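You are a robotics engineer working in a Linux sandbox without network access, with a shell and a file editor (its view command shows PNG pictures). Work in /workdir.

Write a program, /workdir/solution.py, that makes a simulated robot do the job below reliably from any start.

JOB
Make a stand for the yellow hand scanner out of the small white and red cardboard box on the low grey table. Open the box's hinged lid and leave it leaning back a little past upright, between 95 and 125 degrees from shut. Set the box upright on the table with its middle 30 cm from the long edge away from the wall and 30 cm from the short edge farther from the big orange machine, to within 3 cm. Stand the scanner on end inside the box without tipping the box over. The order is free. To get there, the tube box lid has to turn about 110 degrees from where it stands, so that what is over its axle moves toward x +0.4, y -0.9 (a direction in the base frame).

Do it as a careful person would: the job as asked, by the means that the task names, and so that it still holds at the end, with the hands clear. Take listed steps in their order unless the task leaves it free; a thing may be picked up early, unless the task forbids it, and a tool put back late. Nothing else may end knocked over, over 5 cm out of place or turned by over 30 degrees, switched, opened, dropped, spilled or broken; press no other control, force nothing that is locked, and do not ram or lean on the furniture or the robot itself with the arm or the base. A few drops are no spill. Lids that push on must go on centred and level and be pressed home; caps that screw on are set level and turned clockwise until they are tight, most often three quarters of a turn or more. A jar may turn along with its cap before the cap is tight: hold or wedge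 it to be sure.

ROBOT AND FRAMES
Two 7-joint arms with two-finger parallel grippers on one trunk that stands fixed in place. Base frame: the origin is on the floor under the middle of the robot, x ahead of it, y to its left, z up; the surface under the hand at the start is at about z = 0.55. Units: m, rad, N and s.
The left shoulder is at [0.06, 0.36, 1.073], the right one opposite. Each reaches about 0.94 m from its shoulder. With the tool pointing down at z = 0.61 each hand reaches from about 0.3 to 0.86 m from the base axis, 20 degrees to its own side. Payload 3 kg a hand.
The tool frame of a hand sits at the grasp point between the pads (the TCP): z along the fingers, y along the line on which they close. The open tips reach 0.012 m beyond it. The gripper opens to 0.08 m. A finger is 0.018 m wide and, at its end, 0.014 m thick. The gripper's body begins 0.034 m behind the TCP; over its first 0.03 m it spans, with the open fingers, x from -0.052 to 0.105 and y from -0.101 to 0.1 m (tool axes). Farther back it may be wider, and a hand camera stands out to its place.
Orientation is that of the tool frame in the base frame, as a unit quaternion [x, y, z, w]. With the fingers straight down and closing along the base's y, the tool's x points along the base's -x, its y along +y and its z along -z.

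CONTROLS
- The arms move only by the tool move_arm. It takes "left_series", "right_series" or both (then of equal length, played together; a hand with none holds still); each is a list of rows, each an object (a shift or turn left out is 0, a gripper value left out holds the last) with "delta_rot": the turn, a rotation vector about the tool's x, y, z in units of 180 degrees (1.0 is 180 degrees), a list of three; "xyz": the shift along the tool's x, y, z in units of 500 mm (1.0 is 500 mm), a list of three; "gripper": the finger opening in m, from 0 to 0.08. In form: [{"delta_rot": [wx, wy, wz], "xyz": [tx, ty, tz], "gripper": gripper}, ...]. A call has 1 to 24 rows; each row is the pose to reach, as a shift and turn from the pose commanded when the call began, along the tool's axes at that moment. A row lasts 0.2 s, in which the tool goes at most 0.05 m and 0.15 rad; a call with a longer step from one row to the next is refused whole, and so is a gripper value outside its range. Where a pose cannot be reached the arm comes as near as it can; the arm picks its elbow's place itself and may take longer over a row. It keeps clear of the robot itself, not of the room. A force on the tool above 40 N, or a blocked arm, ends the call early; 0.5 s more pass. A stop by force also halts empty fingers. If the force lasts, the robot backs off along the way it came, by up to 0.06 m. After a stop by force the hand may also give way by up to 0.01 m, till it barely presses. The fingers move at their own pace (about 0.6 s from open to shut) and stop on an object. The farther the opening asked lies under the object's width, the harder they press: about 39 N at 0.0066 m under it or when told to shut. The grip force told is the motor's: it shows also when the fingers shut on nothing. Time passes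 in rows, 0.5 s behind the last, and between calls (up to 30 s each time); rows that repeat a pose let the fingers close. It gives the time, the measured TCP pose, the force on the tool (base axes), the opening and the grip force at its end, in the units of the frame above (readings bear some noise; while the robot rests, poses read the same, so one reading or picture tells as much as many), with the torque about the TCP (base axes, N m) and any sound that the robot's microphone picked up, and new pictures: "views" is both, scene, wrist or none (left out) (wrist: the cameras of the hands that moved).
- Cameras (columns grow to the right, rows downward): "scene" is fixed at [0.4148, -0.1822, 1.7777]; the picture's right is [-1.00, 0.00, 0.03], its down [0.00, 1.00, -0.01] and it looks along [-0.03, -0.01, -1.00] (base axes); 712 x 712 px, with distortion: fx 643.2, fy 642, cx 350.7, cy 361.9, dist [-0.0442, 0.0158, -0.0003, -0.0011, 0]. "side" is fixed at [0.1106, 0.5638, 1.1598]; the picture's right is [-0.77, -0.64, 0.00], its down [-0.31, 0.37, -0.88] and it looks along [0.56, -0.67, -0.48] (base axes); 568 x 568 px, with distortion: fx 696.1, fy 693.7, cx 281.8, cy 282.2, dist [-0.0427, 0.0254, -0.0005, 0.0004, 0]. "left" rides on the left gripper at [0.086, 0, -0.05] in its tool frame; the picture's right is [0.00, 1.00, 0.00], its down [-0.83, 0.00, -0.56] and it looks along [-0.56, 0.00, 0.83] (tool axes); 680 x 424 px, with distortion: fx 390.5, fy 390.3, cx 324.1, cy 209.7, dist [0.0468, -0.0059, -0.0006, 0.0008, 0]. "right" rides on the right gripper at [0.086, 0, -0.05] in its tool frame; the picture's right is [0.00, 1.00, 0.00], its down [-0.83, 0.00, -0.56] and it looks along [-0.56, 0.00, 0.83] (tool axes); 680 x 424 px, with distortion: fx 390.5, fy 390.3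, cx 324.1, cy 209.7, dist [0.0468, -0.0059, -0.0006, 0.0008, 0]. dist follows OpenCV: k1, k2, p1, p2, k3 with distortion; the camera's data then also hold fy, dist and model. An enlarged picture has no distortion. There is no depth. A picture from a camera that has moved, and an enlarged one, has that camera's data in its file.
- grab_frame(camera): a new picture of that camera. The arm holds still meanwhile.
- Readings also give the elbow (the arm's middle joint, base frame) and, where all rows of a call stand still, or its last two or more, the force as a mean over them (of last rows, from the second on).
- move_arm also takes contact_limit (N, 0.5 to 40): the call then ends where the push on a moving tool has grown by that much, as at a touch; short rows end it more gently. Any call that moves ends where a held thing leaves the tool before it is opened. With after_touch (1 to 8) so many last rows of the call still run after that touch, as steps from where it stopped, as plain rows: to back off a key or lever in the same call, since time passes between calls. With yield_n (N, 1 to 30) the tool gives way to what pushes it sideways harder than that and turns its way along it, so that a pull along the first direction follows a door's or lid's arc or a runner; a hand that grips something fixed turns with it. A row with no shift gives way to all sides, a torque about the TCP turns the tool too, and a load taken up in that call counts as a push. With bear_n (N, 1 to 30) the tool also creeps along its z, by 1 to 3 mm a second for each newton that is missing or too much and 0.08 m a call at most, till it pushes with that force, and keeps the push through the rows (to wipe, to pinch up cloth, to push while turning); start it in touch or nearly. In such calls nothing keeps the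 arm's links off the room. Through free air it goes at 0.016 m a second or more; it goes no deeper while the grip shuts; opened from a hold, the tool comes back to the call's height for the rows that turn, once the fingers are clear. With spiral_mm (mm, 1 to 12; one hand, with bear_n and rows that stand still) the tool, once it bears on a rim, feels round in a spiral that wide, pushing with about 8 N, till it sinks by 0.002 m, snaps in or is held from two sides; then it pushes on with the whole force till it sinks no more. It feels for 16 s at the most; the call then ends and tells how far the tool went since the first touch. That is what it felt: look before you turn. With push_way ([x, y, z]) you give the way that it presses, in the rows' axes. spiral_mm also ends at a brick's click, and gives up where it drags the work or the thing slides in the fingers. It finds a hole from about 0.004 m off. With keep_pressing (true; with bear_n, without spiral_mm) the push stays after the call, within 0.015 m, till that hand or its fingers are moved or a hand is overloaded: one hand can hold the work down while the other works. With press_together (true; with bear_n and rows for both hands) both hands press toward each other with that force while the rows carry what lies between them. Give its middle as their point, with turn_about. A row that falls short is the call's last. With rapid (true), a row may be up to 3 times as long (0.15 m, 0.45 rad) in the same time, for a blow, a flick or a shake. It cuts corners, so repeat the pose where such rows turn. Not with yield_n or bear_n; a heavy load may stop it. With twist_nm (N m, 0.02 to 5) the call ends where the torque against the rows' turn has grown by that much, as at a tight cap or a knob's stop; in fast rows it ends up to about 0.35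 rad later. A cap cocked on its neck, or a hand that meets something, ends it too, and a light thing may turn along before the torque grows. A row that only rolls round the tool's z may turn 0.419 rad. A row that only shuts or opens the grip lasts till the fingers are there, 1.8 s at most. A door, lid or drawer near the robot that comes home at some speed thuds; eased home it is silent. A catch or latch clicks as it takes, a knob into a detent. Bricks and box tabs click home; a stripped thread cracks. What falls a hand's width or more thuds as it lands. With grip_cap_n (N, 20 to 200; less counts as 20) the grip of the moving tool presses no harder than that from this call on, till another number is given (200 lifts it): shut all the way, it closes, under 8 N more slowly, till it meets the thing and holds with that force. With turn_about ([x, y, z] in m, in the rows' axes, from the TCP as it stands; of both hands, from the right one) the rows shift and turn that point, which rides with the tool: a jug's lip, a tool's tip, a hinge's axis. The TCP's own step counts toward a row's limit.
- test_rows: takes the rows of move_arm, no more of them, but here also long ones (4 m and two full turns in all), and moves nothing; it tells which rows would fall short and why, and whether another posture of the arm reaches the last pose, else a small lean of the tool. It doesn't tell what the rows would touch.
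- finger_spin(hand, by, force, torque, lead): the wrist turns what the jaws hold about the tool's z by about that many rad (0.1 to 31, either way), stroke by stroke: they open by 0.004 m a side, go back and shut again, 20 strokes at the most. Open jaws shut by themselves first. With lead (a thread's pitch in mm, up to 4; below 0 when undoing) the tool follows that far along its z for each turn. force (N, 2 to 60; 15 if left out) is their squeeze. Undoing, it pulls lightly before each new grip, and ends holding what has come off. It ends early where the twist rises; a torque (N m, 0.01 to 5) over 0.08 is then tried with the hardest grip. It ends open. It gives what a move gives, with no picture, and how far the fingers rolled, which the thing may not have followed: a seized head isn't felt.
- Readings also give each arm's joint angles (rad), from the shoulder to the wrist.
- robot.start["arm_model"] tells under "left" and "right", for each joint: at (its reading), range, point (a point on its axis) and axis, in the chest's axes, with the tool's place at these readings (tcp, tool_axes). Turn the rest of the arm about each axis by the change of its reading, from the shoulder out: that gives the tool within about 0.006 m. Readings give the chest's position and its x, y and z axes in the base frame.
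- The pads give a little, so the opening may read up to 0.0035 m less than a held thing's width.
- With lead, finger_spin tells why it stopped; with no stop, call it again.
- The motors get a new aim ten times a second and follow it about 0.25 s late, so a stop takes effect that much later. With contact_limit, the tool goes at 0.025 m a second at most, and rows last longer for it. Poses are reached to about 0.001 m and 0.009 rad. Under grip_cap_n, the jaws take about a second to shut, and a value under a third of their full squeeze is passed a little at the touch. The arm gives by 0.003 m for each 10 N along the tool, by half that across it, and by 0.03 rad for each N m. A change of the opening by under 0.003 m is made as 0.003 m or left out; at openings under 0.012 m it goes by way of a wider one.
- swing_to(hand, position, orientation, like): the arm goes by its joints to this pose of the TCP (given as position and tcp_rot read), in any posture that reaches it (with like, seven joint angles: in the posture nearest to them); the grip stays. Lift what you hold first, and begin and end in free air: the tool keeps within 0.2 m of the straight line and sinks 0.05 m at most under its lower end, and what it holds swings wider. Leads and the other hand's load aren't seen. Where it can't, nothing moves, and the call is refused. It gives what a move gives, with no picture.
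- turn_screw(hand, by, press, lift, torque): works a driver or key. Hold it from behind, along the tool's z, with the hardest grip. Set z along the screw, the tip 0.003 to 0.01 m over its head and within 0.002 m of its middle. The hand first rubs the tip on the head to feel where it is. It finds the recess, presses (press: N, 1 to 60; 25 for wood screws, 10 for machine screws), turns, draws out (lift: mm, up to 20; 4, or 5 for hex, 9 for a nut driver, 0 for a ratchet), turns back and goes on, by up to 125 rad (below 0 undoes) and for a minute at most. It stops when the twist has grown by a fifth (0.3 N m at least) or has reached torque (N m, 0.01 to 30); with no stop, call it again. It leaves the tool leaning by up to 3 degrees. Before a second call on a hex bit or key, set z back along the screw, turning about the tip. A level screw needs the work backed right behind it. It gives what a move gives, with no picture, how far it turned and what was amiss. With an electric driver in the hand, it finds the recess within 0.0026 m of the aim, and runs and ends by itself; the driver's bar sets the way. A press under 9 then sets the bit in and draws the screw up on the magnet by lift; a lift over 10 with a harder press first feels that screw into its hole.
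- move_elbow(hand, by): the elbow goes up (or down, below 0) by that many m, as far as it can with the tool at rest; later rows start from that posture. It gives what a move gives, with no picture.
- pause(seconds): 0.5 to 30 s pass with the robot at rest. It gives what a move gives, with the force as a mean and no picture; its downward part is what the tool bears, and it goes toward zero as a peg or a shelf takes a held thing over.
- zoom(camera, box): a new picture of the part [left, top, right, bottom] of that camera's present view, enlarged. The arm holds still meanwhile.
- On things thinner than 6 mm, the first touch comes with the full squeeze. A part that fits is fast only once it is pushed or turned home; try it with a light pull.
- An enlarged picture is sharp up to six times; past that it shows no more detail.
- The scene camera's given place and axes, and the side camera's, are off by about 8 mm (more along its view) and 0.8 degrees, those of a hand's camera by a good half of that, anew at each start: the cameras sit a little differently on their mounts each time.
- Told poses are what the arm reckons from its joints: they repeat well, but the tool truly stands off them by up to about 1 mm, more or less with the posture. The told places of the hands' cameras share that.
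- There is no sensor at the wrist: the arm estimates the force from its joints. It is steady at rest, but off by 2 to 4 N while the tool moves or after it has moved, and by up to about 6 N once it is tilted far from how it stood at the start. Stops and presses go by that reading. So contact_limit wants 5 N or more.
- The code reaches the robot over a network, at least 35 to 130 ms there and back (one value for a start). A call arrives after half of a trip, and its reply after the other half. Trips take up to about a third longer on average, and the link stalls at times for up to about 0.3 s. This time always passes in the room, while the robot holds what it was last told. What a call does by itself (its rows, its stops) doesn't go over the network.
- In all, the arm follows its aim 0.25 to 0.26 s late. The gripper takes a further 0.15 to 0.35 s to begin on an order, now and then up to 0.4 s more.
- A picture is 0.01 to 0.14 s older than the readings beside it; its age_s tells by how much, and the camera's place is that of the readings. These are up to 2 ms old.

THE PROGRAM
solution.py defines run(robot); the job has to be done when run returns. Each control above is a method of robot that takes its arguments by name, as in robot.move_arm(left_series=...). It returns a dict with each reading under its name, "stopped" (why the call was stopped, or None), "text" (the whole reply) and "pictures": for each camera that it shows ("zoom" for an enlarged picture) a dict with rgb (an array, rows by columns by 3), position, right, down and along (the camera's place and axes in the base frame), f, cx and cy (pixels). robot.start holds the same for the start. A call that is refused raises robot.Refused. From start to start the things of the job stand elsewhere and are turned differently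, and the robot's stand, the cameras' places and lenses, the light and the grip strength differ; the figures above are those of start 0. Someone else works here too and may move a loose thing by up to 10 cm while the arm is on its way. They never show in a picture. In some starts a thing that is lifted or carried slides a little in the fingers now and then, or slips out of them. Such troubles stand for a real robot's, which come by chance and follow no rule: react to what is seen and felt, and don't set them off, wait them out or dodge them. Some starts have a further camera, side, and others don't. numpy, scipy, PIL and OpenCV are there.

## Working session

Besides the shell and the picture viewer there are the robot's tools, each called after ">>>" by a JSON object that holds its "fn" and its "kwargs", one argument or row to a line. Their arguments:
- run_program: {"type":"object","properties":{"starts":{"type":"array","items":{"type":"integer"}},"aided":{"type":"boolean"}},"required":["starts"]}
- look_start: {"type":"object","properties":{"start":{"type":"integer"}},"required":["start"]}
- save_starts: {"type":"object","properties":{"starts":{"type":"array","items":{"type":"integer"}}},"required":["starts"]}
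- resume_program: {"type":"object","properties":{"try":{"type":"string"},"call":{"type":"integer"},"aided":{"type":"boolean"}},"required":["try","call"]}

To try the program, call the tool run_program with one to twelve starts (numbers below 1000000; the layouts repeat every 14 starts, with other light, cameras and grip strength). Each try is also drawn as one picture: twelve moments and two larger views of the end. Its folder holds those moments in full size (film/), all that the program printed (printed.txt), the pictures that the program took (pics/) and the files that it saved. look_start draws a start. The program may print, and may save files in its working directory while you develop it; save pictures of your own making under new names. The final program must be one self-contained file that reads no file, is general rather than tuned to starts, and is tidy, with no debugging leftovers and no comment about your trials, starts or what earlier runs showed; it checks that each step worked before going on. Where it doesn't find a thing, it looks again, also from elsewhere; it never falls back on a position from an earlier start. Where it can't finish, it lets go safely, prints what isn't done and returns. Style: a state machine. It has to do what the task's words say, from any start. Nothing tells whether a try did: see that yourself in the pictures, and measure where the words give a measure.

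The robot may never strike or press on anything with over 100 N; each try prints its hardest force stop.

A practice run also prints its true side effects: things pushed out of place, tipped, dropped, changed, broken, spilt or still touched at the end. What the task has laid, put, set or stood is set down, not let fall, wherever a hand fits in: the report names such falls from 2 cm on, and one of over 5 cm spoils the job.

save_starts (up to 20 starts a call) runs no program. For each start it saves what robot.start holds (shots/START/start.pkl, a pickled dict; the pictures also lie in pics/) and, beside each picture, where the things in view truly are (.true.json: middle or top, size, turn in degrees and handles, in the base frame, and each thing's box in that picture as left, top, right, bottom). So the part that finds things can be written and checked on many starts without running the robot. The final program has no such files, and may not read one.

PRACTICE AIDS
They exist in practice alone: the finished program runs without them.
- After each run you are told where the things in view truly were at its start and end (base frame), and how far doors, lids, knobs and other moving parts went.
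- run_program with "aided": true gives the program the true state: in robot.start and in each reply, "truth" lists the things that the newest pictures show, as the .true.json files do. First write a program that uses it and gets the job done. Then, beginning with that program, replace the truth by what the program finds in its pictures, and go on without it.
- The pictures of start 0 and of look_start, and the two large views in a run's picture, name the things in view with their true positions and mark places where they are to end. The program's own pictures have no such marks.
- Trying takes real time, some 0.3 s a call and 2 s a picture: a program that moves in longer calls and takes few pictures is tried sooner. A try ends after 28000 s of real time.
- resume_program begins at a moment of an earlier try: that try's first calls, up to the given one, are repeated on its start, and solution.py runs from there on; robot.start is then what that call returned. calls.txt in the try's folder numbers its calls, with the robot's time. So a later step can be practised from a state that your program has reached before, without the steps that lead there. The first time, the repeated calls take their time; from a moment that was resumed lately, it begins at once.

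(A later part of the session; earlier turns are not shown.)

```bash
cd /workdir && cat src/i_job.py
```

```text
# --------------------------------------------------------------------------
# The job
# --------------------------------------------------------------------------

class State(Enum):
    SURVEY = auto()
    INSPECT = auto()
    CHOOSE = auto()
    DRAG_BOX = auto()
    OPEN_LID = auto()
    MOVE_BOX = auto()
    PICK_SCANNER = auto()
    STAND_SCANNER = auto()
    LAY_SCANNER_ASIDE = auto()
    CLEAR_HANDS = auto()
    RECOVER = auto()
    GIVE_UP = auto()
    END = auto()


class Part(Enum):
    LID = "open the lid to between 95 and 125 degrees"
    BOX = "set the box at its place"
    SCANNER = "stand the scanner in the box"


MOST_SETBACKS = 15
MOST_STEPS = 150
FAIR_MATCH, CLEAR_MATCH = 0.65, 0.85
NEARBY = np.array([0, 15, -15, 30, -30]) * DEG
LID_ANGLES = np.array([0, 15, 30, 45, 60, 75, 90, 100, 110, 120, 135, 150]) * DEG
NEARLY_SHUT = 25 * DEG
AHEAD = Pose(np.array([0.3, 0.2, TABLE_Z]), np.eye(3))  # The table's corner is sought round here.


class Job:
    """What is known of the room, and one method for each state; each returns the next state."""

    def __init__(self, robot):
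        self.robot = robot
        self.troubles = (Setback, robot.Refused, ValueError)  # The last is for a fit that fails.
        self.arms = [Arm(robot, "left"), Arm(robot, "right")]
        self.arm = None             # The working arm; the other one waits at home.
        self.table = self.box = self.scanner = None
        self.edges_measured = False
        self.watched = None         # The idle hand's picture of the box, and what hid parts of it.
        self.in_doubt = False       # Has there been a setback since that picture?
        self.plan = None
        self.after_pick = None
        self.grasp = None           # The tool in the scanner's axes while it is held.
        self.away = np.zeros(3)     # The shift that frees the hand from its present work.

    def work(self):
        state, steps, setbacks = State.SURVEY, 0, 0
        while state is not State.END:
            steps += 1
            if steps > MOST_STEPS or setbacks > MOST_SETBACKS:
                state = State.GIVE_UP
            try:
                state = getattr(self, state.name.lower())()
            except self.troubles as trouble:
                print(f"Setback in {state.name}: {trouble}")
                state, setbacks = State.RECOVER, setbacks + 1

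    # ---- What is known

    @property
    def goal(self):
        return self.table.carry([GOAL_FROM_EDGES, -GOAL_FROM_EDGES, 0])

    def other(self, arm):
        return self.arms[arm is self.arms[0]]

    def room(self, arm):
        return furniture(self.table) + self.other(arm).obstacles()

    def undone(self):
        """The parts of the job that the last look did not show as done."""
        if self.box is None or self.scanner is None:
            return list(Part)
        stands = holds(self.box, self.scanner) and abs(self.scanner.R[2, 0]) > np.cos(12 * DEG)
        lid_margin, box_margin = (3 * DEG, 0.007) if stands else (6 * DEG, 0.015)
        done = {Part.LID: abs(self.box.lid - LID_GOAL) < LID_TOLERANCE - lid_margin,
                Part.BOX: np.linalg.norm(self.box.foot.p - self.goal) < GOAL_TOLERANCE - box_margin,
                Part.SCANNER: stands}
        return [part for part in Part if not done[part]]

    # ---- Getting about

    def travel(self, pose, posture, things=(TRAVEL_FLOOR,), load=NO_BALLS):
        """Take the working arm by its joints to that pose and posture."""
        arm = self.arm
        obstacles = [*self.room(arm), *things]
        ends = arm.chain, arm.joints, posture, obstacles
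        way = carrying_way(*ends, load, self.table, self.box) if len(load) else free_way(*ends)
        require(way, "there is no clear way for the arm")
        for via in way[:-1]:
            require(arm.swing(arm.chain.pose(via), via), "the arm was stopped on its way")
        require(arm.swing(pose, posture), "the arm was stopped on its way")

    def begin(self, plan, **how):
        self.travel(plan.route.approach[0], plan.posture, **how)

    def withdraw(self):
        """Bring the hand from its work up to where it can travel."""
        away, self.away = self.away, np.zeros(3)
        self.arm.follow(retreat(self.arm.aim, away), 0.02)

    def let_go(self):
        """Open the fingers if they pinch the box or nothing, and take the hand up."""
        if self.arm.width < 0.025:
            self.arm.grip(0.05)
        self.withdraw()

    def send_home(self):
        if self.arm and self.arm.pose.gap(self.arm.home)[0] > 0.01:
            self.travel(self.arm.home, self.arm.home_joints)

    def take_over(self, arm):
        if arm is not self.arm:
            self.send_home()
            self.arm = arm

    def set_down(self, pose, away):
        """Lower the scanner toward that pose of the tool till it is felt to bear, then let go."""
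        arm = self.arm
        require(arm.has_scanner(), "the scanner is not in the hand")
        bears = not arm.follow([pose.shifted(-UP * 0.02)], 0.003, contact_limit=6)
        require(bears, "the scanner met nothing to rest on")
        self.scanner, self.grasp, self.away = arm.pose @ self.grasp.inverse(), None, away
        arm.grip(0.07)
        self.withdraw()

    # ---- Looking

    def view_from(self, target, distance, sides, lean, aside=0.0):
        """A picture of the target from the first of the sides that suits the arm, or None."""
        def route_of(side):
            return Route([looking(self.arm.camera, target, distance, side, lean, aside)])

        plan = self.best_plan([self.arm], route_of, [(0.05 * k, s) for k, s in enumerate(sides)])
        if not plan:
            return None
        self.begin(plan)
        return self.arm.look()

    def wide_views(self):
        """Pictures from all cameras as they stand, then from a hand over each part of the table."""
        for camera in ("scene", "left", "right", "side"):
            if camera in self.robot.start["pictures"]:
                yield View(self.robot.grab_frame(camera=camera)["pictures"][camera])
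        if self.table is not None:
            for arm, x in product(self.arms, (-0.15, 0.15)):
                self.take_over(arm)
                view = self.view_from(self.goal + [x, 0.12 * arm.outward, 0], 0.45,
                                      np.pi + 3 * NEARBY, 20 * DEG)
                if view:
                    yield view

    def spot_box(self, view):
        """Seek the box in this picture, near where it was; how well its lid matches."""
        box = fit_box(view, self.box, self.box.lid == 0)
        if print_match(view, box) < CLEAR_MATCH:
            found, _ = find_box(view, box.foot.p, 0.14, ALL_ROUND, LID_ANGLES)
            box = max(box, found or box, key=partial(print_match, view))
        if box.lid < 4 * DEG:
            box = fit_box(view, replace(box, lid=0), True)
        match = print_match(view, box)
        if match > FAIR_MATCH:
            self.box = box
        return match

    def view_box(self, swings=(40, -40), lean=0, aside=0.0):
        """A picture that shows the lid: from these angles off its front, or else from elsewhere."""
        spots = [(0.26, swings, lean, aside), (0.3, np.negative(swings), 10, 0),
                 (0.36, swings, 30, 0), *((0.36, [swing], -10, 0) for swing in (0, 90, -90, 180))]
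        best_match, best_view, best_box = FAIR_MATCH, None, None
        for distance, swings, lean, aside in spots:
            middle = self.box.lid_at(self.box.lid).carry([LID_LENGTH / 2, 0, 0])
            front, usual = (self.box.facing, -10) if self.box.lid > 50 * DEG else (np.pi, 10)
            sides = [front + swing * DEG + near for near in NEARBY for swing in swings]
            view = self.view_from(middle, distance, sides, (usual + lean) * DEG, aside)
            match = self.spot_box(view) if view else 0.0
            if match > best_match:
                best_match, best_view, best_box = match, view, self.box
            if match > CLEAR_MATCH:
                break
        self.box = best_box
        require(best_view, "the box is not where it was")
        return best_view

    def calibrate(self):
        """Learn how the working hand's camera sits on its mount."""
        views = [self.view_box([swing], lean, aside)
                 for swing, lean, aside in ((45, -5, 0.05), (0, 20, 0.0), (-45, 0, -0.05))]
        mount, box = fit_mount(views, self.box)
        worst = min(print_match(view, box) for view in views)
        require(worst > FAIR_MATCH, "the box has been moved")
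        self.arm.mount, self.box = mount, box

    def measure_edges(self):
        """Find the two edges that the goal is measured from, from over the table's corner."""
        yaws = np.arange(-3, 3.1, 0.5) * DEG
        for inward in (0.13, 0.08, 0.18):
            view = self.view_from(self.table.carry([inward, -inward, 0]), 0.5,
                                  np.array([180, 135, 225, 90, 270]) * DEG, 25 * DEG)
            if view:
                table, seen = find_table(view, self.table, 0.04, yaws, 0.002)
                if seen > 0.1:
                    self.table, self.edges_measured = table, True
                    return
        raise Setback("the table's edges do not show")

    def view_scanner(self):
        """Find the scanner near where it was; it takes two views unless it lies button up."""
        inside = holds(self.box, self.scanner)
        front, lean = (self.box.facing, 0.0) if inside else (np.pi, 20 * DEG)
        swings = (50, -50, 0, 100, -100, 25) if inside else (0, 70, -70, 140, -140, 35)
        place, sights = self.scanner.carry(HANDLE_MIDDLE), []
        for distance, swing in zip(np.repeat([0.3, 0.42], 3), swings):
            view = self.view_from(place, distance, front + swing * DEG + NEARBY, lean)
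            scanner, match, sight = find_scanner(view, place, 0.3) if view else (None, 0.0, None)
            if match < 0.4:
                continue
            sights.append(sight)
            whole = view.shows(view.pixels(scanner.carry(HANDLE))).all()
            if match < 0.93 or scanner.R[2, 2] < 0.9 or not whole:
                if len(sights) < 2:
                    place = scanner.carry(HANDLE_MIDDLE)
                    continue
                scanner, match = locate_scanner(sights[-2:])
            if match > 0.75:
                self.scanner = scanner
                return
        self.scanner = None
        raise Setback("the scanner is not where it was")

    def check_box_stayed(self, load=NO_BALLS):
        """The idle hand's camera tells whether the box has been moved since it was inspected."""
        earlier, balls = self.watched
        alike = likeness(earlier, self.other(self.arm).look(), self.box.corners,
                         np.vstack([balls, self.arm.balls(load)]))
        require(alike is None or alike > 0.65, "the box has been moved")

    def check_lid_below(self):
        """The working hand's camera, just over the shut box, tells the same."""
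        view = self.arm.look()
        seen = fit_box(view, self.box, True)
        require(print_match(view, seen) > 0.45 and seen.foot.gap(self.box.foot)[0] < 0.006,
                "the box has been moved")

    def check_scanner_below(self):
        """Just over the lying scanner, it tells whether that has been moved."""
        sights = scanner_sights(self.arm.look(), self.scanner.carry(HANDLE_MIDDLE), 0.06)
        require(sights, "the scanner has been moved")
        seen, match = best_scanner(sights[:1], [self.scanner], table_moves)
        require(match > 0.6 and self.scanner.gap(seen)[0] < 0.01, "the scanner has been moved")

    def check_grasp(self):
        """See that the scanner is still held; how far it has slipped since the last check."""
        arm = self.arm
        require(arm.has_scanner(), "the scanner is not in the hand")
        if camera_over_handle(self.grasp):
            grasp, match = find_grasp(arm.look(), arm.pose, self.grasp)
            ends = [HEAD_MIDDLE, -HEAD_MIDDLE]
            slip = np.linalg.norm(grasp.local(ends) - self.grasp.local(ends), axis=1).max()
            if match > 0.75 and slip > 0.008:
                self.grasp = grasp
                return slip
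        return 0.0

    # ---- Planning

    def best_plan(self, arms, route_of, options, things=()):
        """The cheapest plan; an option is a penalty followed by the arguments of `route_of`."""
        best = Plan()
        for (penalty, *option), arm in product(sorted(options, key=lambda o: o[0]), arms):
            penalty += 0.3 * (arm is not self.arm)
            if penalty < best.cost:
                route = route_of(*option)
                cost, posture = rate_route(arm.chain, arm.joints, route, [*self.room(arm), *things])
                best = min(best, Plan(cost + penalty, arm, posture, route, option))
        return best

    def places_round_box(self):
        places = [self.box.foot.p + reach * heading(way)
                  for reach, way in product((0.08, 0.15), ALL_ROUND[::4])]
        return [place for place in places if inland(self.table, place) > 0.11]

    def plan_lid(self, box, tilts=(40, 30, 22)):
        """The swing of the lid, if the box has room to give way to it."""
        pushed = box.foot.nudged([-0.025, 0, 0, 0, 0, 0])
        cramped = (inland(self.table, pushed.p) < 0.05
                   or gaps([pushed], BOX_BALLS, furniture(self.table))[0] < 0)
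        if cramped and box.lid < NEARLY_SHUT:
            return Plan()
        lean = DEG if box.lid < LID_GOAL else -DEG
        options = [(0.015 * (40 - tilt) + 0.1 * in_front, lean * tilt, in_front)
                   for tilt, in_front in product(tilts, (False, True))]
        return self.best_plan(self.arms, partial(lid_route, box), options,
                              scanner_blocks(self.scanner))

    def plan_drag(self):
        """A slide of the shut box to where its lid is easy to open."""
        best = Plan()
        for place in sorted(self.places_round_box(), key=lambda p: np.linalg.norm(p - self.goal)):
            then = self.plan_lid(Box(*place[:2], self.box.facing, 0.0)).cost
            options = [(then + 0.01 * abs(lean), place, side, lean * DEG)
                       for side, lean in product(ALL_ROUND[::3], (0, 20, -20))]
            if then < best.cost:
                best = min(best, self.best_plan(self.arms, partial(drag_route, self.box), options,
                                                scanner_blocks(self.scanner)))
            if best.cost < 1.2:
                break
        return best

    def plan_carry(self, place, facing):
        spin = wrap(facing - self.box.facing)
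        options = [(0.1 * abs(way) + 25 * lift, place, way, pinch, lift) for way, pinch, lift
                   in product({spin, spin - 2 * np.pi * np.sign(spin)}, PINCHES, (0.01, 0.055))]
        return self.best_plan(self.arms, partial(box_route, self.box), options,
                              scanner_blocks(self.scanner))

    def plan_stand(self, box, arm, grasp):
        options = [(5 * forward + 0.5 * abs(side), forward, side)
                   for forward, side in product((0, 0.01, 0.018, 0.023), NEARBY)]
        return self.best_plan([arm], partial(stand_route, box, grasp), options, box_blocks(box))

    def plan_lay(self, box, arm, grasp, high=False, upright=False):
        """A free spot for the scanner, well away from the box and from the box's goal."""
        spots = [self.table.carry([x, -y, 0])
                 for x, y in product((0.1, 0.2, 0.3, 0.4), (0.08, 0.15, 0.25, 0.35))]
        about = 0.0 if camera_over_handle(grasp) else np.pi
        options = [(0.003 * abs(way - 190) + 3 * max(0.3 - np.linalg.norm(spot - box.foot.p), 0),
                    spot, way * DEG + about, np.pi / 2 if upright else about)
                   for spot, way in product(spots, (190, 140, 240, 90, 280))
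                   if min(np.linalg.norm(spot - p) for p in (self.goal, box.foot.p)) > 0.21]
        return self.best_plan([arm], partial(lay_route, grasp, high), options, box_blocks(box))

    def plan_pick(self, arms, box, grasps, then):
        """The best way to pick the scanner up, with the plan `then(box, arm, grasp)` after it."""
        best = Plan()
        rolls = [roll for roll in np.arange(4) * np.pi / 2
                 if (self.scanner @ scanner_grasp(roll, 0, 0, 0)).R[2, 2] < 0.5]
        for (side, tilt, along), arm, roll in product(grasps, arms, rolls):
            grasp = scanner_grasp(roll, side * DEG, tilt * DEG, along)
            penalty = 0.01 * abs(tilt - 35) + 0.003 * side + 50 * (along - 0.025)
            pick = self.best_plan([arm], partial(pick_route, self.scanner, box),
                                  [(penalty, grasp)], box_blocks(box))
            if pick < best:
                best = min(best, replace(pick, cost=pick.cost + then(box, arm, grasp).cost))
        return best

    def plan_pick_to_stand(self, arms, box):
        return self.plan_pick(arms, box, STANDING_GRASPS, self.plan_stand)

    def plan_pick_to_lay(self, box):
        return self.plan_pick(self.arms, box, MOVING_GRASPS, self.plan_lay)

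    def plan_box_to_goal(self):
        """The carry that leaves the box facing the side from which a hand can bring the scanner."""
        best = Plan()
        for helper, angle in product(self.arms, (120, 140, 100)):
            facing = azimuth(self.goal - helper.chain.points[0]) + angle * DEG * helper.outward
            then = self.plan_pick_to_stand([helper], Box(*self.goal[:2], facing, LID_GOAL)).cost
            if then < best.cost:
                carry = self.plan_carry(self.goal, facing)
                best = min(best, replace(carry, cost=carry.cost + then))
        return best

    def plan_box_aside(self):
        """A carry that makes enough room round the scanner to pick it up."""
        places = sorted(self.places_round_box(), key=lambda p: -np.linalg.norm(p - self.scanner.p))
        for place in places[:6]:
            if self.plan_pick_to_lay(replace(self.box, x=place[0], y=place[1])):
                if carry := self.plan_carry(place, self.box.facing):
                    return carry
        return Plan()

    def ways_on(self, part):
        """Plans toward that part of the job with their states, the most direct first."""
        if part is Part.LID:
            yield State.OPEN_LID, self.plan_lid(self.box)
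            if self.box.lid < NEARLY_SHUT:
                yield State.DRAG_BOX, self.plan_drag()
            yield State.OPEN_LID, self.plan_lid(self.box, (16, 10))
        elif part is Part.BOX:
            yield State.MOVE_BOX, self.plan_box_to_goal()
        else:
            yield State.STAND_SCANNER, self.plan_pick_to_stand(self.arms, self.box)
        yield State.LAY_SCANNER_ASIDE, self.plan_pick_to_lay(self.box)
        if part is not Part.LID:
            yield State.MOVE_BOX, self.plan_box_aside()

    # ---- States

    def survey(self):
        """With the arms out of the way, find the table, the box and the scanner roughly."""
        if self.table is None:
            for arm in self.arms:
                require(arm.follow([arm.home], 0.045, grip=0.08), "the arm was stopped on its way")
                arm.home_joints = arm.joints
        self.send_home()
        for view in self.wide_views():
            if self.table is None:
                table, seen = find_table(view, AHEAD, 0.2, np.arange(-12, 13, 1.5) * DEG, 0.004)
                if seen < 0.07:
                    continue
                self.table = table
            for lids in ([0], LID_ANGLES[4::2]):
                if self.box is None:
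                    box, match = find_box(view, self.goal, 0.36, ALL_ROUND, lids)
                    self.box = box if match > 0.7 else None
            if self.scanner is None:
                scanner, match, _ = find_scanner(view, self.goal + 0.02 * UP, 0.5)
                self.scanner = scanner if match > 0.82 else None
            if self.box and self.scanner:
                return State.INSPECT if self.arm else State.CHOOSE
        raise Setback("the table, the box or the scanner does not show")

    def inspect(self):
        """Look closely at the scanner and the box with the working hand's camera."""
        if self.box is None or self.scanner is None:
            return State.SURVEY
        if self.arm.mount is None:
            self.calibrate()
        if not self.edges_measured:
            self.measure_edges()
        self.view_scanner()
        self.view_box()
        self.watched = self.other(self.arm).look(), self.arm.balls()
        self.in_doubt = False
        return State.CHOOSE

    def choose(self):
        """Plan the next deed; an arm that takes over looks for itself first."""
        undone = self.undone()
        if not undone:
            return State.CLEAR_HANDS
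        state, self.plan = next(((s, p) for s, p in self.ways_on(undone[0]) if p), (None, None))
        require(self.plan, f"neither arm can {undone[0].value}")
        if self.plan.arm is not self.arm:
            self.take_over(self.plan.arm)
            return State.INSPECT
        if state in (State.STAND_SCANNER, State.LAY_SCANNER_ASIDE):
            self.after_pick = state
            return State.PICK_SCANNER
        return state

    def drag_box(self):
        arm, route = self.arm, self.plan.route
        _, hover, press = route.approach
        self.begin(self.plan)
        require(arm.follow([hover], 0.015, grip=0.08), "the hand was stopped over the box")
        self.check_box_stayed()
        touched = not arm.follow([press.shifted(-UP * 0.006)], 0.002, contact_limit=5)
        require(touched, "the fingers did not meet the lid")
        pressed = arm.aim.shifted(-UP * 0.003)  # The arm gives, which makes a light, even push.
        arrived = arm.follow([pressed, pressed, pressed.shifted(route.work[0].p - press.p)], 0.01)
        self.box = Box(*arm.pose.p[:2], self.box.facing, 0.0)
        require(arrived, "the box did not come all the way")
        self.withdraw()
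        return State.INSPECT

    def open_lid(self):
        arm, route = self.arm, self.plan.route
        _, hover, beside = route.approach
        self.begin(self.plan)
        require(arm.follow([hover], 0.02, grip=0.05), "the hand was stopped over the box")
        if self.box.lid == 0:
            self.check_lid_below()
        self.check_box_stayed()
        require(arm.follow([beside], 0.01, contact_limit=8), "the fingers met the box too soon")
        self.check_box_stayed()
        self.away = route.away
        require(arm.follow(route.work, 0.006), "the fingers were stopped at the lid")
        self.box = replace(self.box, lid=LID_GOAL)
        self.withdraw()
        return State.INSPECT

    def move_box(self):
        arm, route = self.arm, self.plan.route
        self.begin(self.plan)
        arm.grip(0.04)
        for pose in route.approach[1:]:
            self.check_box_stayed()
            require(arm.follow([pose], 0.01, contact_limit=8), "the hand met the box too soon")
        arm.grip(0.0, grip_cap_n=25)
        in_hand = arm.pose.inverse() @ self.box.foot
        arrived = arm.follow(route.work[:-1], 0.012)
        arm.follow([arm.aim.shifted(UP * (route.work[-1].p - arm.aim.p))], 0.005, contact_limit=6)
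        foot = arm.pose @ in_hand
        self.box = Box(*foot.p[:2], azimuth(foot.R[:, 0]), self.box.lid)
        arm.grip(0.03)
        require(arrived, "the box did not come all the way")
        self.withdraw()
        return State.INSPECT

    def pick_scanner(self):
        arm, route, (grasp,) = self.arm, self.plan.route, self.plan.option
        _, hover, pick = route.approach
        self.begin(self.plan)
        require(arm.follow([hover], 0.02, grip=0.075), "the hand was stopped over the scanner")
        if holds(self.box, self.scanner):
            self.check_box_stayed()
        else:
            self.check_scanner_below()
        self.away = hover.p - pick.p
        require(arm.follow([pick], 0.01, contact_limit=8), "the fingers met the scanner too soon")
        arm.grip(0.0, grip_cap_n=200)
        require(arm.has_scanner(), "the fingers missed the scanner")
        self.grasp, self.away = grasp, np.zeros(3)
        require(arm.follow(route.work, 0.01), "the scanner did not come up")
        if self.check_grasp() > 0.012:
            self.set_down(pick, hover.p - pick.p)
            raise Setback("the scanner slid in the fingers")
        return self.after_pick

    def stand_scanner(self):
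        """If the scanner slips on the way, this state begins anew with the changed grasp."""
        arm = self.arm
        plan = self.plan_stand(self.box, arm, self.grasp)
        require(plan, "there is no way into the box")
        route = plan.route
        over, down = route.work
        self.begin(plan, things=[TABLE_TOP, *box_blocks(self.box)], load=route.load)
        for pose in (*route.approach, over):
            require(arm.follow([pose], 0.015), "the hand was stopped over the box")
            self.check_box_stayed(route.load)
            if self.check_grasp():
                return State.STAND_SCANNER
        require(arm.follow([down.shifted(UP * 0.03)], 0.01, contact_limit=8),
                "the scanner met the box's rim")
        self.set_down(down, route.away)
        return State.INSPECT

    def lay_scanner_aside(self):
        """After a setback the box may stand elsewhere; the scanner then travels high over it."""
        arm, high = self.arm, self.in_doubt
        self.check_grasp()
        plan = (self.plan_lay(self.box, arm, self.grasp, high)
                or self.plan_lay(self.box, arm, self.grasp, high, upright=True))
        require(plan, "there is no free spot for the scanner")
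        route = plan.route
        down, = route.work
        if high:
            require(arm.follow([raised(arm.aim, route.load)], 0.02), "the scanner did not come up")
        things = [TRAVEL_FLOOR] if high else [TABLE_TOP, *box_blocks(self.box)]
        self.begin(plan, things=things, load=route.load)
        if self.check_grasp():
            return State.LAY_SCANNER_ASIDE
        require(arm.follow([down.shifted(UP * 0.03)], 0.01, contact_limit=8),
                "the scanner met something over the table")
        self.set_down(down, route.away)
        return State.INSPECT

    def clear_hands(self):
        self.send_home()
        self.check_box_stayed()
        print("Done: the scanner stands in the open box, and the box is at its place.")
        return State.END

    def recover(self):
        """After a setback: lay the scanner down if it is still held, else get the hand clear."""
        arm, self.in_doubt = self.arm, True
        if arm is None:
            return State.SURVEY
        if self.grasp is not None:
            arm.grip(0.0)
            if arm.has_scanner():
                return State.LAY_SCANNER_ASIDE
            lost = arm.pose @ self.grasp.inverse()
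            self.scanner, self.grasp = resting(lost.R, lost.p), None
        self.let_go()
        return State.INSPECT

    def give_up(self):
        """Put down what the hand holds, take the hand away and tell what is not done."""
        arm = self.arm
        with suppress(*self.troubles):
            if self.grasp is not None and arm.has_scanner():
                self.set_down(arm.aim.shifted(UP * (TABLE_Z + 0.03 - arm.aim.p)), np.zeros(3))
            if arm:
                self.let_go()
                self.send_home()
        for part in self.undone():
            print(f"Not done: {part.value}.")
        return State.END


def run(robot):
    Job(robot).work()
```

```bash
cd /workdir && cat src/e_vision3.py
```

```text
# --------------------------------------------------------------------------
# Finding the table
# --------------------------------------------------------------------------

def tones(rgb):
    """Lightness and two hues, scaled so that other surfaces differ from the table by about 1."""
    red, green, blue = np.moveaxis(np.log(rgb + 12), 2, 0)
    return np.dstack([green / 0.5, (red - green) / 0.12, (green - blue) / 0.10])


def edge_scores(plan, shown, grey, span):
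    """For each cell of a plan: is it the end of a table edge that runs `span` cells along its row?

    The first array is for a table on the side of the later rows, the second for the other side.
    """
    step = np.linalg.norm(np.roll(plan, 1, 0) - np.roll(plan, -1, 0), axis=2)
    step = np.tanh(step) * np.roll(shown, 3, 0) * np.roll(shown, -3, 0)
    is_table = np.exp(-0.5 * np.sum((plan - grey) ** 2, axis=2))
    sums = [np.cumsum(step * np.roll(is_table, side, 0), axis=1) for side in (-3, 3)]
    return [s[:, span:] - s[:, :-span] for s in sums]


def find_table(view, guess, reach, yaws, cell):
    """The table's frame and how much of its near and left edges is seen, in m.

    The frame lies at the corner between the long edge away from the wall and the short edge
    away from the machine, with x toward the wall and y to the left.
    """
    margin, deep, long = (round(v / cell) for v in (reach + 0.02, TABLE_DEPTH, TABLE_LENGTH))
    rows, columns = np.mgrid[-margin:deep + margin, -margin:long + margin]
    grid = np.dstack([rows, -columns, 0 * rows]) * cell
    image = blur(view.rgb, 1.0)
    best = (-1.0, guess, 0.0)
    for yaw in yaws:
        frame = guess.nudged([0, 0, 0, 0, 0, yaw])
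        pixels = view.pixels(frame.carry(grid))
        plan, shown = tones(sample(image, pixels)), view.shows(pixels)
        inner = shown & (np.abs(rows / deep - 0.5) < 0.4) & (np.abs(columns / long - 0.35) < 0.25)
        if not inner.any():
            continue
        grey = np.median(plan[inner], axis=0)
        near, far = edge_scores(plan, shown, grey, long)
        left, right = edge_scores(plan.swapaxes(0, 1), shown.T, grey, deep)
        loose = np.ones((round(0.012 / cell) + 1, 1), np.uint8)
        near, far = near[:-deep], cv2.dilate(far[deep:], loose)
        left, right = left[:-long].T, cv2.dilate(right[long:], loose).T
        score = near + left + far + right
        at = np.unravel_index(score.argmax(), score.shape)
        if score[at] > best[0]:
            best = score[at], Pose(frame.carry(grid[at]), frame.R), cell * min(near[at], left[at])
    return best[1:]
```

```bash
cd /workdir && wc -l src/*.py && grep -n "def find_grasp" -r src && cat dev/ed.py dev/common.py dev/data.py dev/debug.py dev/build.sh
```

```text
  109 src/a_head.py
   55 src/b_things.py
  211 src/c_vision.py
  195 src/d_vision2.py
   53 src/e_vision3.py
  308 src/f_kin.py
  114 src/g_routes.py
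   98 src/h_arm.py
  592 src/i_job.py
 1735 total
src/d_vision2.py:167:def find_grasp(view, tool, grasp):
def sub(path, old, new):
    s=open(path).read(); assert s.count(old)==1,(path,old,s.count(old)); open(path,'w').write(s.replace(old,new))
def between(path, a, b, new):
    s=open(path).read(); i=s.index(a); j=s.index(b,i); open(path,'w').write(s[:i]+new+s[j:])
A,B,C,D,E,F,G,H,J=['/workdir/src/'+n+'.py' for n in 'a_head b_things c_vision d_vision2 e_vision3 f_kin g_routes h_arm i_job'.split()]
import os,pickle,json,glob,time,sys
import numpy as np
from PIL import Image
np.set_printoptions(precision=4,suppress=True,linewidth=200)
def load_src(ns,parts='abcdefghij'):
    code=''.join(open(f).read() for f in sorted(glob.glob(os.environ.get('SRC','/workdir/src')+'/*.py')) if f.split('/')[-1][0] in parts)
    open('/tmp/_all.py','w').write(code)
    exec(compile(code,'/tmp/_all.py','exec'),ns)
def truth_of(i):
    th={}
    for k in (i%14,i%14+14,i%14+28,i%14+42,i):
        for f in sorted(glob.glob(f'/workdir/shots/{k}/pics/*.true.json')):
            for t in json.load(open(f))['things']: th[t['name']]=t
    return th
def start_of(i): return pickle.load(open(f'/workdir/shots/{i}/start.pkl','rb'))
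def pic_of(path):
    p={k:np.array(v) if isinstance(v,list) else v for k,v in json.load(open(path[:-4]+'.json')).items()}
    p['rgb']=np.array(Image.open(path).convert('RGB')); return p
import sys, pickle, re, glob, os, numpy as np, cv2
def held_set():
    out=[]
    for d in sorted(glob.glob('/workdir/runs/0*')):
        f=d+'/trace.txt'
        if not os.path.exists(f): f=d+'/printed.txt'
        if not os.path.exists(d+'/views.pkl'): continue
        V={v[0]:v for v in pickle.load(open(d+'/views.pkl','rb'))}
        for line in open(f):
            m=re.match(r'\s+\[(\d+) t=[^\]]*\] check_grasp -> .*?tilt=([-\d.]+)',line)
            if m and int(m[1]) in V: out.append((os.path.basename(d),int(m[1]),float(m[2]),V[int(m[1])]))
    return out
if __name__=='__main__':
    S=held_set(); print(len(S))
    pickle.dump(S,open('/tmp/held.pkl','wb'))
    ims=[]
    for name,n,tilt,(n_,cam,pic,T,arms) in S:
        s=T.get('hand scanner')
        if not s or 60<s['tilt']<130:
            im=cv2.resize(np.ascontiguousarray(pic['rgb'][...,::-1]),None,fx=0.3,fy=0.3,interpolation=cv2.INTER_AREA)
            cv2.putText(im,f"{name[1:3]}.{name[9:]}:{n} {s and s['tilt']}",(2,12),0,0.4,(0,255,0),1); ims.append(im)
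    print(len(ims))
    while len(ims)%8: ims.append(ims[0]*0)
    cv2.imwrite('/workdir/view/v.png',np.vstack([np.hstack(ims[k:k+8]) for k in range(0,len(ims),8)]))


# ======== development only ========
import time as _time, pickle as _pickle
np.set_printoptions(precision=4, suppress=True, linewidth=200)
_T = {}
_LOG = open('trace.txt', 'w', buffering=1); _print = print
def print(*a):
    _print(*a, file=_LOG)
    if not str(a[0]).startswith(' '): _print(*a)
_VIEWS = []
def _fmt(v):
    if isinstance(v, Box): return f"Box({v.x:.4f},{v.y:.4f},f={wrap(v.facing)/DEG:.1f},lid={v.lid/DEG:.1f})"
    if isinstance(v, Pose): return f"Pose({v.p},x={np.round(v.R[:,0],3)},z={np.round(v.R[:,2],2)})"
    if isinstance(v, Plan): return f"Plan({v.cost:.2f},{v.arm and v.arm.hand},q={v.posture if v.posture is None else np.round(v.posture,2)},{[_fmt(o) for o in v.option]})"
    if isinstance(v, View): return "view"
    if isinstance(v, float): return f"{v:.3f}"
    return str(v)
def _truth():
    out = ''
    b, l, s = _T.get('tube box'), _T.get('tube box lid'), _T.get('hand scanner')
    if b: out += f" TRUE box {b['centre']} f={wrap((b['yaw']-90)*DEG)/DEG:.0f} tilt {b['tilt']} lid {l and l.get('now')}"
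    if s: out += f" sc {s['centre']} yaw {s['yaw']} tilt {s['tilt']}"
    return out
class _Robot:
    def __init__(self, robot): self._r = robot; self.start = robot.start; self.Refused = robot.Refused; self.n = 0
    def __getattr__(self, name):
        f = getattr(self._r, name)
        def call(**kw):
            self.n += 1
            r = f(**kw)
            if r.get('truth'):
                for t in r['truth']: _T[t['name']] = t
            if r.get('stopped'): print('     call', self.n, name, 'STOPPED', r['stopped'])
            if name == 'swing_to':
                d = np.array(r[kw['hand'] + '_joint angles']) - kw['like']
                if np.abs(d).max() > 0.3: print('     call', self.n, 'swing off like', np.round(d, 2))
            if name == 'grab_frame':
                _VIEWS.append((self.n, kw['camera'], r['pictures'][kw['camera']], dict(_T), [(a.hand, a.pose.p, a.pose.R, a.mount) for a in _JOB[0].arms]))
            self.t = r.get('time') or self.__dict__.get('t')
            for line in r.get('text', '').split('\n'):
                if 'sound' in line.lower() or 'thud' in line.lower(): print('     call', self.n, line[:200])
            return r
        return call
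_JOB = []
def _trace(name, show):
    f = getattr(Job, name)
    def g(self, *a, **k):
        t = _time.time()
        if not _JOB: _JOB.append(self)
        try: r = f(self, *a, **k)
        except Setback as e:
            print(f"  [{self.robot.n}] {name} raised {e}"); raise
        print(f"  [{self.robot.n} t={self.robot.__dict__.get('t')}] {name} -> {_fmt(r)} {show(self, *a)} ({_time.time()-t:.1f}s)")
        return r
    setattr(Job, name, g)
_box = lambda j, *a: _fmt(j.box) + _truth()
_sc = lambda j, *a: _fmt(j.scanner) + _truth()
_SKIP = ()
def _g(j):
    return 'none' if j.grasp is None else f"grasp p={j.grasp.p} tilt={np.arcsin(j.grasp.R[0,2])/DEG:.1f} w={j.arm.width} " + _truth()
_SHOW = dict(spot_box=lambda j, v: f'm={print_match(v, j.box):.2f} ' + _box(j), view_scanner=_sc, calibrate=lambda j: f"{j.arm.hand} {j.arm.mount} " + _box(j),
             measure_edges=lambda j: f"goal {j.goal} yaw {azimuth(j.table.R[:,0])/DEG:.1f}", check_grasp=_g,
             choose=lambda j: _fmt(j.plan), set_down=lambda j, *a: _fmt(j.scanner),
             survey=lambda j: _fmt(j.table) + _fmt(j.box) + _fmt(j.scanner))
for _s in State:
    if hasattr(Job, _s.name.lower()): _SHOW.setdefault(_s.name.lower(), lambda j: '')
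for _n, _s in _SHOW.items(): _trace(_n, _s)
def _spy(name, show):
    f = globals()[name]
    def g(*a, **k):
        r = f(*a, **k); print('      ', name, show(r, *a)); return r
    globals()[name] = g
_spy('likeness', lambda r, *a: _fmt(r if r is None else float(r)))
_spy('best_scanner', lambda r, s, g, m: f"{len(s)} views, {len(g)} guesses: {r[1]:.3f} {_fmt(r[0])}")
_spy('fit_mount', lambda r, v, b: [round(float(print_match(x, r[1])), 2) for x in v])
def _fg(r, v, tool, g):
    e = tool @ r[0].inverse(); n = tool @ g.inverse(); t = _T.get('hand scanner')
    return f"held {r[1]:.2f} dp {np.round(1000*n.local(e.p),1)} tilt {np.arctan2(g.R[0,2],g.R[0,0])/DEG:.1f}>{np.arctan2(r[0].R[0,2],r[0].R[0,0])/DEG:.1f} true dp {t and np.round(1000*n.local(t['centre']),1)} true tilt {t and t['tilt']}"
_spy('find_grasp', _fg)
_spy('find_table', lambda r, *a: f"seen {r[1]:.2f}")
_spy('find_box', lambda r, *a: f"{_fmt(r[0])} {r[1]:.2f}")
_run = run
def run(robot):
    try: _run(_Robot(robot))
    finally: _pickle.dump(_VIEWS, open('views.pkl', 'wb'))
#!/bin/sh
cd /workdir
if [ "$1" = dev ]; then cat src/*.py dev/debug.py > solution.py; else cat src/*.py > solution.py; fi
python3 -c "import ast;ast.parse(open('solution.py').read())" && wc -l solution.py
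```

```bash
cd /workdir && cat src/a_*.py src/b_*.py
```

```text
"""Make a stand for the hand scanner out of the tube box.

A state machine (class Job) looks at the table, chooses what is still to do,
does it and looks again:

    SURVEY -> INSPECT -> CHOOSE -> one deed -> INSPECT -> ... -> CLEAR_HANDS

    OPEN_LID            swing the lid up by its lip
    MOVE_BOX            carry the box by one wall to its place
    STAND_SCANNER       after PICK_SCANNER: set it on its head inside the box
    DRAG_BOX            slide the shut box to where its lid can be reached
    LAY_SCANNER_ASIDE   after PICK_SCANNER: put it where it is better to grasp

A step that fails its check leads to RECOVER, and too many of them to GIVE_UP.
"""

from collections import namedtuple
from contextlib import suppress
from dataclasses import dataclass, field, replace
from enum import Enum, auto
from functools import partial
from itertools import islice, product

import cv2
import numpy as np
from scipy.optimize import least_squares, minimize
from scipy.spatial.transform import Rotation

DEG = np.pi / 180
UP = np.array([0.0, 0.0, 1.0])
ALL_ROUND = np.arange(0, 360, 10) * DEG

# What the job asks for.
GOAL_FROM_EDGES, GOAL_TOLERANCE = 0.30, 0.03
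LID_GOAL, LID_TOLERANCE = 110 * DEG, 15 * DEG

# Sizes of the things, in m.
TABLE_Z = 0.55
TABLE_DEPTH, TABLE_LENGTH = 0.60, 0.86
BOX_WIDTH, BOX_DEPTH, BOX_HEIGHT, CARD = 0.112, 0.108, 0.095, 0.0025
LID_LENGTH = 0.111
RIM_Z = TABLE_Z + BOX_HEIGHT
SCANNER_LENGTH = 0.16

# Between deeds the hands stay above this height, which is over the open lid.
TRAVEL_Z = RIM_Z + LID_LENGTH + 0.015


# --------------------------------------------------------------------------
# Geometry
# --------------------------------------------------------------------------

def unit(v):
    return np.asarray(v, float) / np.linalg.norm(v)


def heading(angle):
    return np.stack([np.cos(angle), np.sin(angle), np.zeros_like(angle, float)], -1)


def azimuth(v):
    return np.arctan2(v[1], v[0])


def wrap(angle):
    return (angle + np.pi) % (2 * np.pi) - np.pi


def turn(vector):
    return Rotation.from_rotvec(vector).as_matrix()


def turn_vector(matrix):
    return Rotation.from_matrix(matrix).as_rotvec()


@dataclass(frozen=True)
class Pose:
    """A place and three axes (columns); `a @ b` is b carried by a."""

    p: np.ndarray
    R: np.ndarray

    def __matmul__(self, other):
        return Pose(self.p + self.R @ other.p, self.R @ other.R)

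    def inverse(self):
        return Pose(-self.R.T @ self.p, self.R.T)

    def carry(self, points):
        return np.asarray(points) @ self.R.T + self.p

    def local(self, points):
        return (np.asarray(points) - self.p) @ self.R

    def shifted(self, shift):
        return Pose(self.p + shift, self.R)

    def nudged(self, six):
        """Shifted and turned along its own axes."""
        return self @ Pose(np.asarray(six[:3], float), turn(six[3:]))

    def gap(self, other):
        return np.linalg.norm(other.p - self.p), np.linalg.norm(turn_vector(self.R.T @ other.R))


BASE = Pose(np.zeros(3), np.eye(3))


# --------------------------------------------------------------------------
# The things
# --------------------------------------------------------------------------

@dataclass(frozen=True)
class Box:
    """The upright box: its middle, the way its printed front faces, and its lid's angle."""

    x: float
    y: float
    facing: float
    lid: float

    @property
    def foot(self):
        """At the middle of its bottom, with x out of the front."""
        return Pose(np.array([self.x, self.y, TABLE_Z]), turn(UP * self.facing))

    def lid_at(self, angle):
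        """On the hinge, with x along the lid toward its lip and z out of its top."""
        return self.foot.nudged([-BOX_DEPTH / 2, 0, BOX_HEIGHT, 0, -angle, 0])

    @property
    def corners(self):
        sides = (-BOX_WIDTH / 2, BOX_WIDTH / 2)
        walls = product((-BOX_DEPTH / 2, BOX_DEPTH / 2), sides, (0, BOX_HEIGHT))
        lip = [(LID_LENGTH, y, 0) for y in sides]
        return np.vstack([self.foot.carry(list(walls)), self.lid_at(self.lid).carry(lip)])

    def plus(self, four):
        return Box(*(np.array([self.x, self.y, self.facing, self.lid]) + four))


def rounded_block(middle, half, radius):
    """Points whose hull is a block with rounded edges."""
    ways = np.array([unit(w) for w in product((0, 1), repeat=3) if any(w)])
    corner = np.array(half) - radius + radius * ways
    return np.vstack([corner * signs for signs in product((-1, 1), repeat=3)]) + middle


# The scanner's frame lies at its middle: x toward the head, z out of the button's side.
HANDLE_MIDDLE, HANDLE_HALF = np.array([-0.025, 0, -0.003]), (0.055, 0.018, 0.015)
HEAD_MIDDLE, HEAD_HALF = np.array([0.055, 0, 0]), (0.025, 0.030, 0.018)
HANDLE = rounded_block(HANDLE_MIDDLE, HANDLE_HALF, 0.007)
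HEAD = rounded_block(HEAD_MIDDLE, HEAD_HALF, 0.008)
BUTTON = np.array([[0.004, 0, z] + 0.010 * heading(a * DEG)
                   for z in (0.012, 0.017) for a in range(0, 360, 30)])


def holds(box, scanner):
    """Is one of the scanner's ends down inside the box?"""
    ends = box.foot.local(scanner.carry([HEAD_MIDDLE, -HEAD_MIDDLE]))
    return bool(np.all(np.abs(ends) < [BOX_DEPTH / 2, BOX_WIDTH / 2, 0.07], axis=1).any())
```

```bash
cd /workdir && cat src/d_*.py
```

```text
# --------------------------------------------------------------------------
# Finding the scanner
# --------------------------------------------------------------------------

def outline(pixels):
    """The sides of the hull round these pixels, as outward normals and offsets."""
    hull = pixels[cv2.convexHull(pixels.astype(np.float32), returnPoints=False)[:, 0]]
    sides = np.roll(hull, -1, 0) - hull
    normals = sides[:, ::-1] * [1, -1] / (np.linalg.norm(sides, axis=1, keepdims=True) + 1e-9)
    return normals, (normals * hull).sum(1)


def outside(view, points, pixels):
    """How far each pixel lies outside the outline of the points (below 0: inside)."""
    normals, offsets = outline(view.pixels(points))
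    return (pixels @ normals.T - offsets).max(1)


def yellowness(view):
    red, green, blue = np.moveaxis(blur(view.rgb, 0.7), 2, 0)
    return (green - blue) / (green + blue + 12) * (red > 0.95 * green) * (red < 1.7 * green)


def yellow_patches(view):
    """The masks of all that has the handle's colour, each with its highlights filled in."""
    depth, red = yellowness(view), blur(view.rgb[..., 0], 0.7)
    cores = cv2.morphologyEx((depth > 0.27).astype(np.uint8), cv2.MORPH_OPEN, np.ones((3, 3)))
    count, labels, stats, _ = cv2.connectedComponentsWithStats(cv2.dilate(cores, np.ones((5, 5))))
    patches = []
    for k in range(1, count):
        if stats[k, cv2.CC_STAT_AREA] > 300:
            yellow = (labels == k) & (depth > 0.21)
            bright = red > 0.9 * np.median(red[yellow])
            patches.append(yellow | bright & hull_mask(view, np.argwhere(yellow)[:, ::-1]))
    return patches


def border_of(view, mask):
    contours, _ = cv2.findContours(mask.astype(np.uint8), cv2.RETR_LIST, cv2.CHAIN_APPROX_NONE)
    pixels = np.vstack([c[:, 0] for c in contours]).astype(float)
    pixels = pixels[view.shows(pixels, 10)]
    return pixels[::len(pixels) // 250 + 1]


# A yellow patch in a view, with pixels along its border.
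Sight = namedtuple("Sight", "view mask border")


def border_errors(sight, scanner):
    """How far, in m, the yellow's border lies from where that scanner would have it."""
    view, _, border = sight
    eye = scanner.local(view.pose.p)
    off = outside(view, scanner.carry(HANDLE), border)
    if eye[2] > BUTTON[:, 2].min():
        off = np.maximum(off, -outside(view, scanner.carry(BUTTON), border))
    if eye[0] > HEAD[:, 0].min():
        off = np.maximum(off, -outside(view, scanner.carry(HEAD), border))
    return off / view.scale(scanner.p)


def fit_scanner(sights, scanner, moves):
    """Fit the scanner to the sights by the six-vectors in `moves`, in its own axes."""
    for loss_scale in (0.004, 0.001):
        def errors(x):
            moved = scanner.nudged(x @ moves)
            return np.concatenate([border_errors(sight, moved) for sight in sights]) / loss_scale

        scanner = scanner.nudged(minimise(errors, np.ones(len(moves)), 1.0, "cauchy") @ moves)
    return scanner


def handle_shape(view, scanner):
    """The mask of where that scanner would show yellow."""
    handle, eye = painted(view, scanner.carry(HANDLE)), scanner.local(view.pose.p)
    if eye[2] > BUTTON[:, 2].min():
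        handle &= ~painted(view, scanner.carry(BUTTON))
    if eye[0] > HEAD[:, 0].min():
        handle &= ~painted(view, scanner.carry(HEAD))
    return handle


def head_outline(sight, scanner):
    """The share of the outline of that scanner's head along which the picture has an edge."""
    view, mask, _ = sight
    middle = view.pixels(scanner.carry(HEAD_MIDDLE))
    normals, offsets = outline(view.pixels(scanner.carry(HEAD)) - middle)
    ways = heading(ALL_ROUND)[:, :2]
    rim = ways / (ways @ normals.T / offsets).max(1, keepdims=True)
    pixels = middle + np.linspace(0.8, 1.2, 9)[:, None, None] * rim
    light = np.log(sample(blur(view.rgb, 0.8), pixels).mean(2) + 12)
    clear = view.shows(pixels) & (sample(mask.astype(np.float32), pixels) == 0)
    return np.mean(np.tanh(np.ptp(light, axis=0) / 0.3) * clear.all(0))


def scanner_match(sight, scanner):
    """About 1 if the yellow covers just the handle and a head shows where the head should be."""
    handle = handle_shape(sight.view, scanner)
    overlap = (handle & sight.mask).sum() / (handle | sight.mask).sum()
    return overlap + 0.12 * (head_outline(sight, scanner) - 0.5)


def resting(axes, handle_place):
    """The scanner with these axes on the table, its handle's middle over that place."""
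    middle = np.array([*(handle_place - axes @ HANDLE_MIDDLE)[:2], TABLE_Z])
    return Pose(middle - UP * (HEAD @ axes[2]).min(), axes)


def table_moves(scanner):
    """Sliding and turning on the table, as six-vectors in the scanner's axes."""
    moves = np.zeros((3, 6))
    moves[:2, :3], moves[2, 3:] = 0.001 * scanner.R[:2], 0.02 * scanner.R[2]
    return moves


FREE_MOVES = np.diag([0.001] * 3 + [0.02] * 3)


def scanner_sights(view, place, reach):
    """The yellow patches of about the handle's size within reach of the place, largest first."""
    sights = []
    for mask in yellow_patches(view):
        pixels = np.argwhere(mask)[:, ::-1]
        off = np.linalg.norm(view.on_level(pixels.mean(0), place[2]) - place)
        area = len(pixels) / view.scale(place) ** 2
        border = border_of(view, mask)
        if off < reach and 0.0006 < area < 0.009 and len(border) > 30:
            sights.append((area, Sight(view, mask, border)))
    return [sight for _, sight in sorted(sights, key=lambda pair: -pair[0])]


def resting_guesses(sight):
    """The scanner under that patch: lying on any side either way round, or on its head."""
    pixels = np.argwhere(sight.mask)[:, ::-1]
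    spots = sight.view.on_level(pixels, TABLE_Z + 0.02)
    along = azimuth(np.linalg.eigh(np.cov(spots[:, :2].T))[1][:, 1])
    high = sight.view.on_level(pixels.mean(0), TABLE_Z + 0.105)
    lying = [turn(UP * (along + end)) @ turn([0, -head_up * DEG, 0]) @ turn([roll * DEG, 0, 0])
             for roll, head_up in ((0, 0), (90, 6), (180, 0), (270, 6)) for end in (0, np.pi)]
    standing = [turn(UP * yaw * DEG) @ turn([0, 90 * DEG, 0]) for yaw in range(0, 360, 45)]
    return ([resting(axes, spots.mean(0)) for axes in lying]
            + [resting(axes, high) for axes in standing])


def best_scanner(sights, guesses, moves_of):
    """The best of the guesses once each is fitted to the sights, and its match."""
    fits = [fit_scanner(sights, guess, moves_of(guess)) for guess in guesses]
    matches = [np.mean([scanner_match(sight, fit) for sight in sights]) for fit in fits]
    best = np.argmax([match + 0.02 * (fit.R[2, 2] > 0.9) for fit, match in zip(fits, matches)])
    return fits[best], matches[best]


def find_scanner(view, place, reach):
    """Seek the scanner at rest on the table near the place: its pose, match and sight."""
    found = [(*best_scanner([sight], resting_guesses(sight), table_moves), sight)
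             for sight in scanner_sights(view, place, reach)]
    return max(found, key=lambda one: one[1], default=(None, 0.0, None))


def locate_scanner(sights):
    """The scanner's pose from several sights, and its match: at rest, unless it clearly leans."""
    guesses = resting_guesses(sights[-1])
    level, level_match = best_scanner(sights, guesses, table_moves)
    free, free_match = best_scanner(sights, guesses, lambda _: FREE_MOVES)
    return (free, free_match) if free_match > level_match + 0.08 else (level, level_match)


def find_grasp(view, tool, grasp):
    """The grasp that the hand's own picture shows, and the share of the handle that is yellow.

    The scanner can slide and turn between the pads; a sideways shift is only the camera's error.
    Glare hides some of the yellow, so the handle's edges count as well.
    """
    yellow = yellowness(view) > 0.21
    light = np.log(blur(view.rgb, 1.0) + 12)
    edges = np.tanh(np.linalg.norm(np.roll(light, 2, 1) - np.roll(light, -2, 1), axis=2) / 0.4)

    def shape(slip):
        return handle_shape(view, tool.nudged([*slip[:3], 0, slip[3], 0]) @ grasp.inverse())

    def score(slip):
        inside = shape(slip)
        rim = inside != np.roll(inside, 1, 1)
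        return (np.sum(1.5 * yellow[inside] - 0.5) + 25 * edges[rim].sum()
                - 1e5 * np.linalg.norm(slip[:3]))

    slip = max(np.array(list(product((0, -0.012, 0.012), [0], (0, -0.012, 0.012, 0.024),
                                     np.arange(-90, 31, 10) * DEG))), key=score)
    steps = np.array(list(product((0, -1, 1), repeat=4))) * [0.004, 0.001, 0.004, 4 * DEG]
    for _ in range(10):
        better = max((near for near in slip + steps if abs(near[1]) < 0.0041), key=score)
        slip, steps = better, steps / (2 if np.all(better == slip) else 1)
    change = BASE.nudged([slip[0], 0, slip[2], 0, slip[3], 0])
    return grasp @ change.inverse(), yellow[shape(slip)].mean()
```

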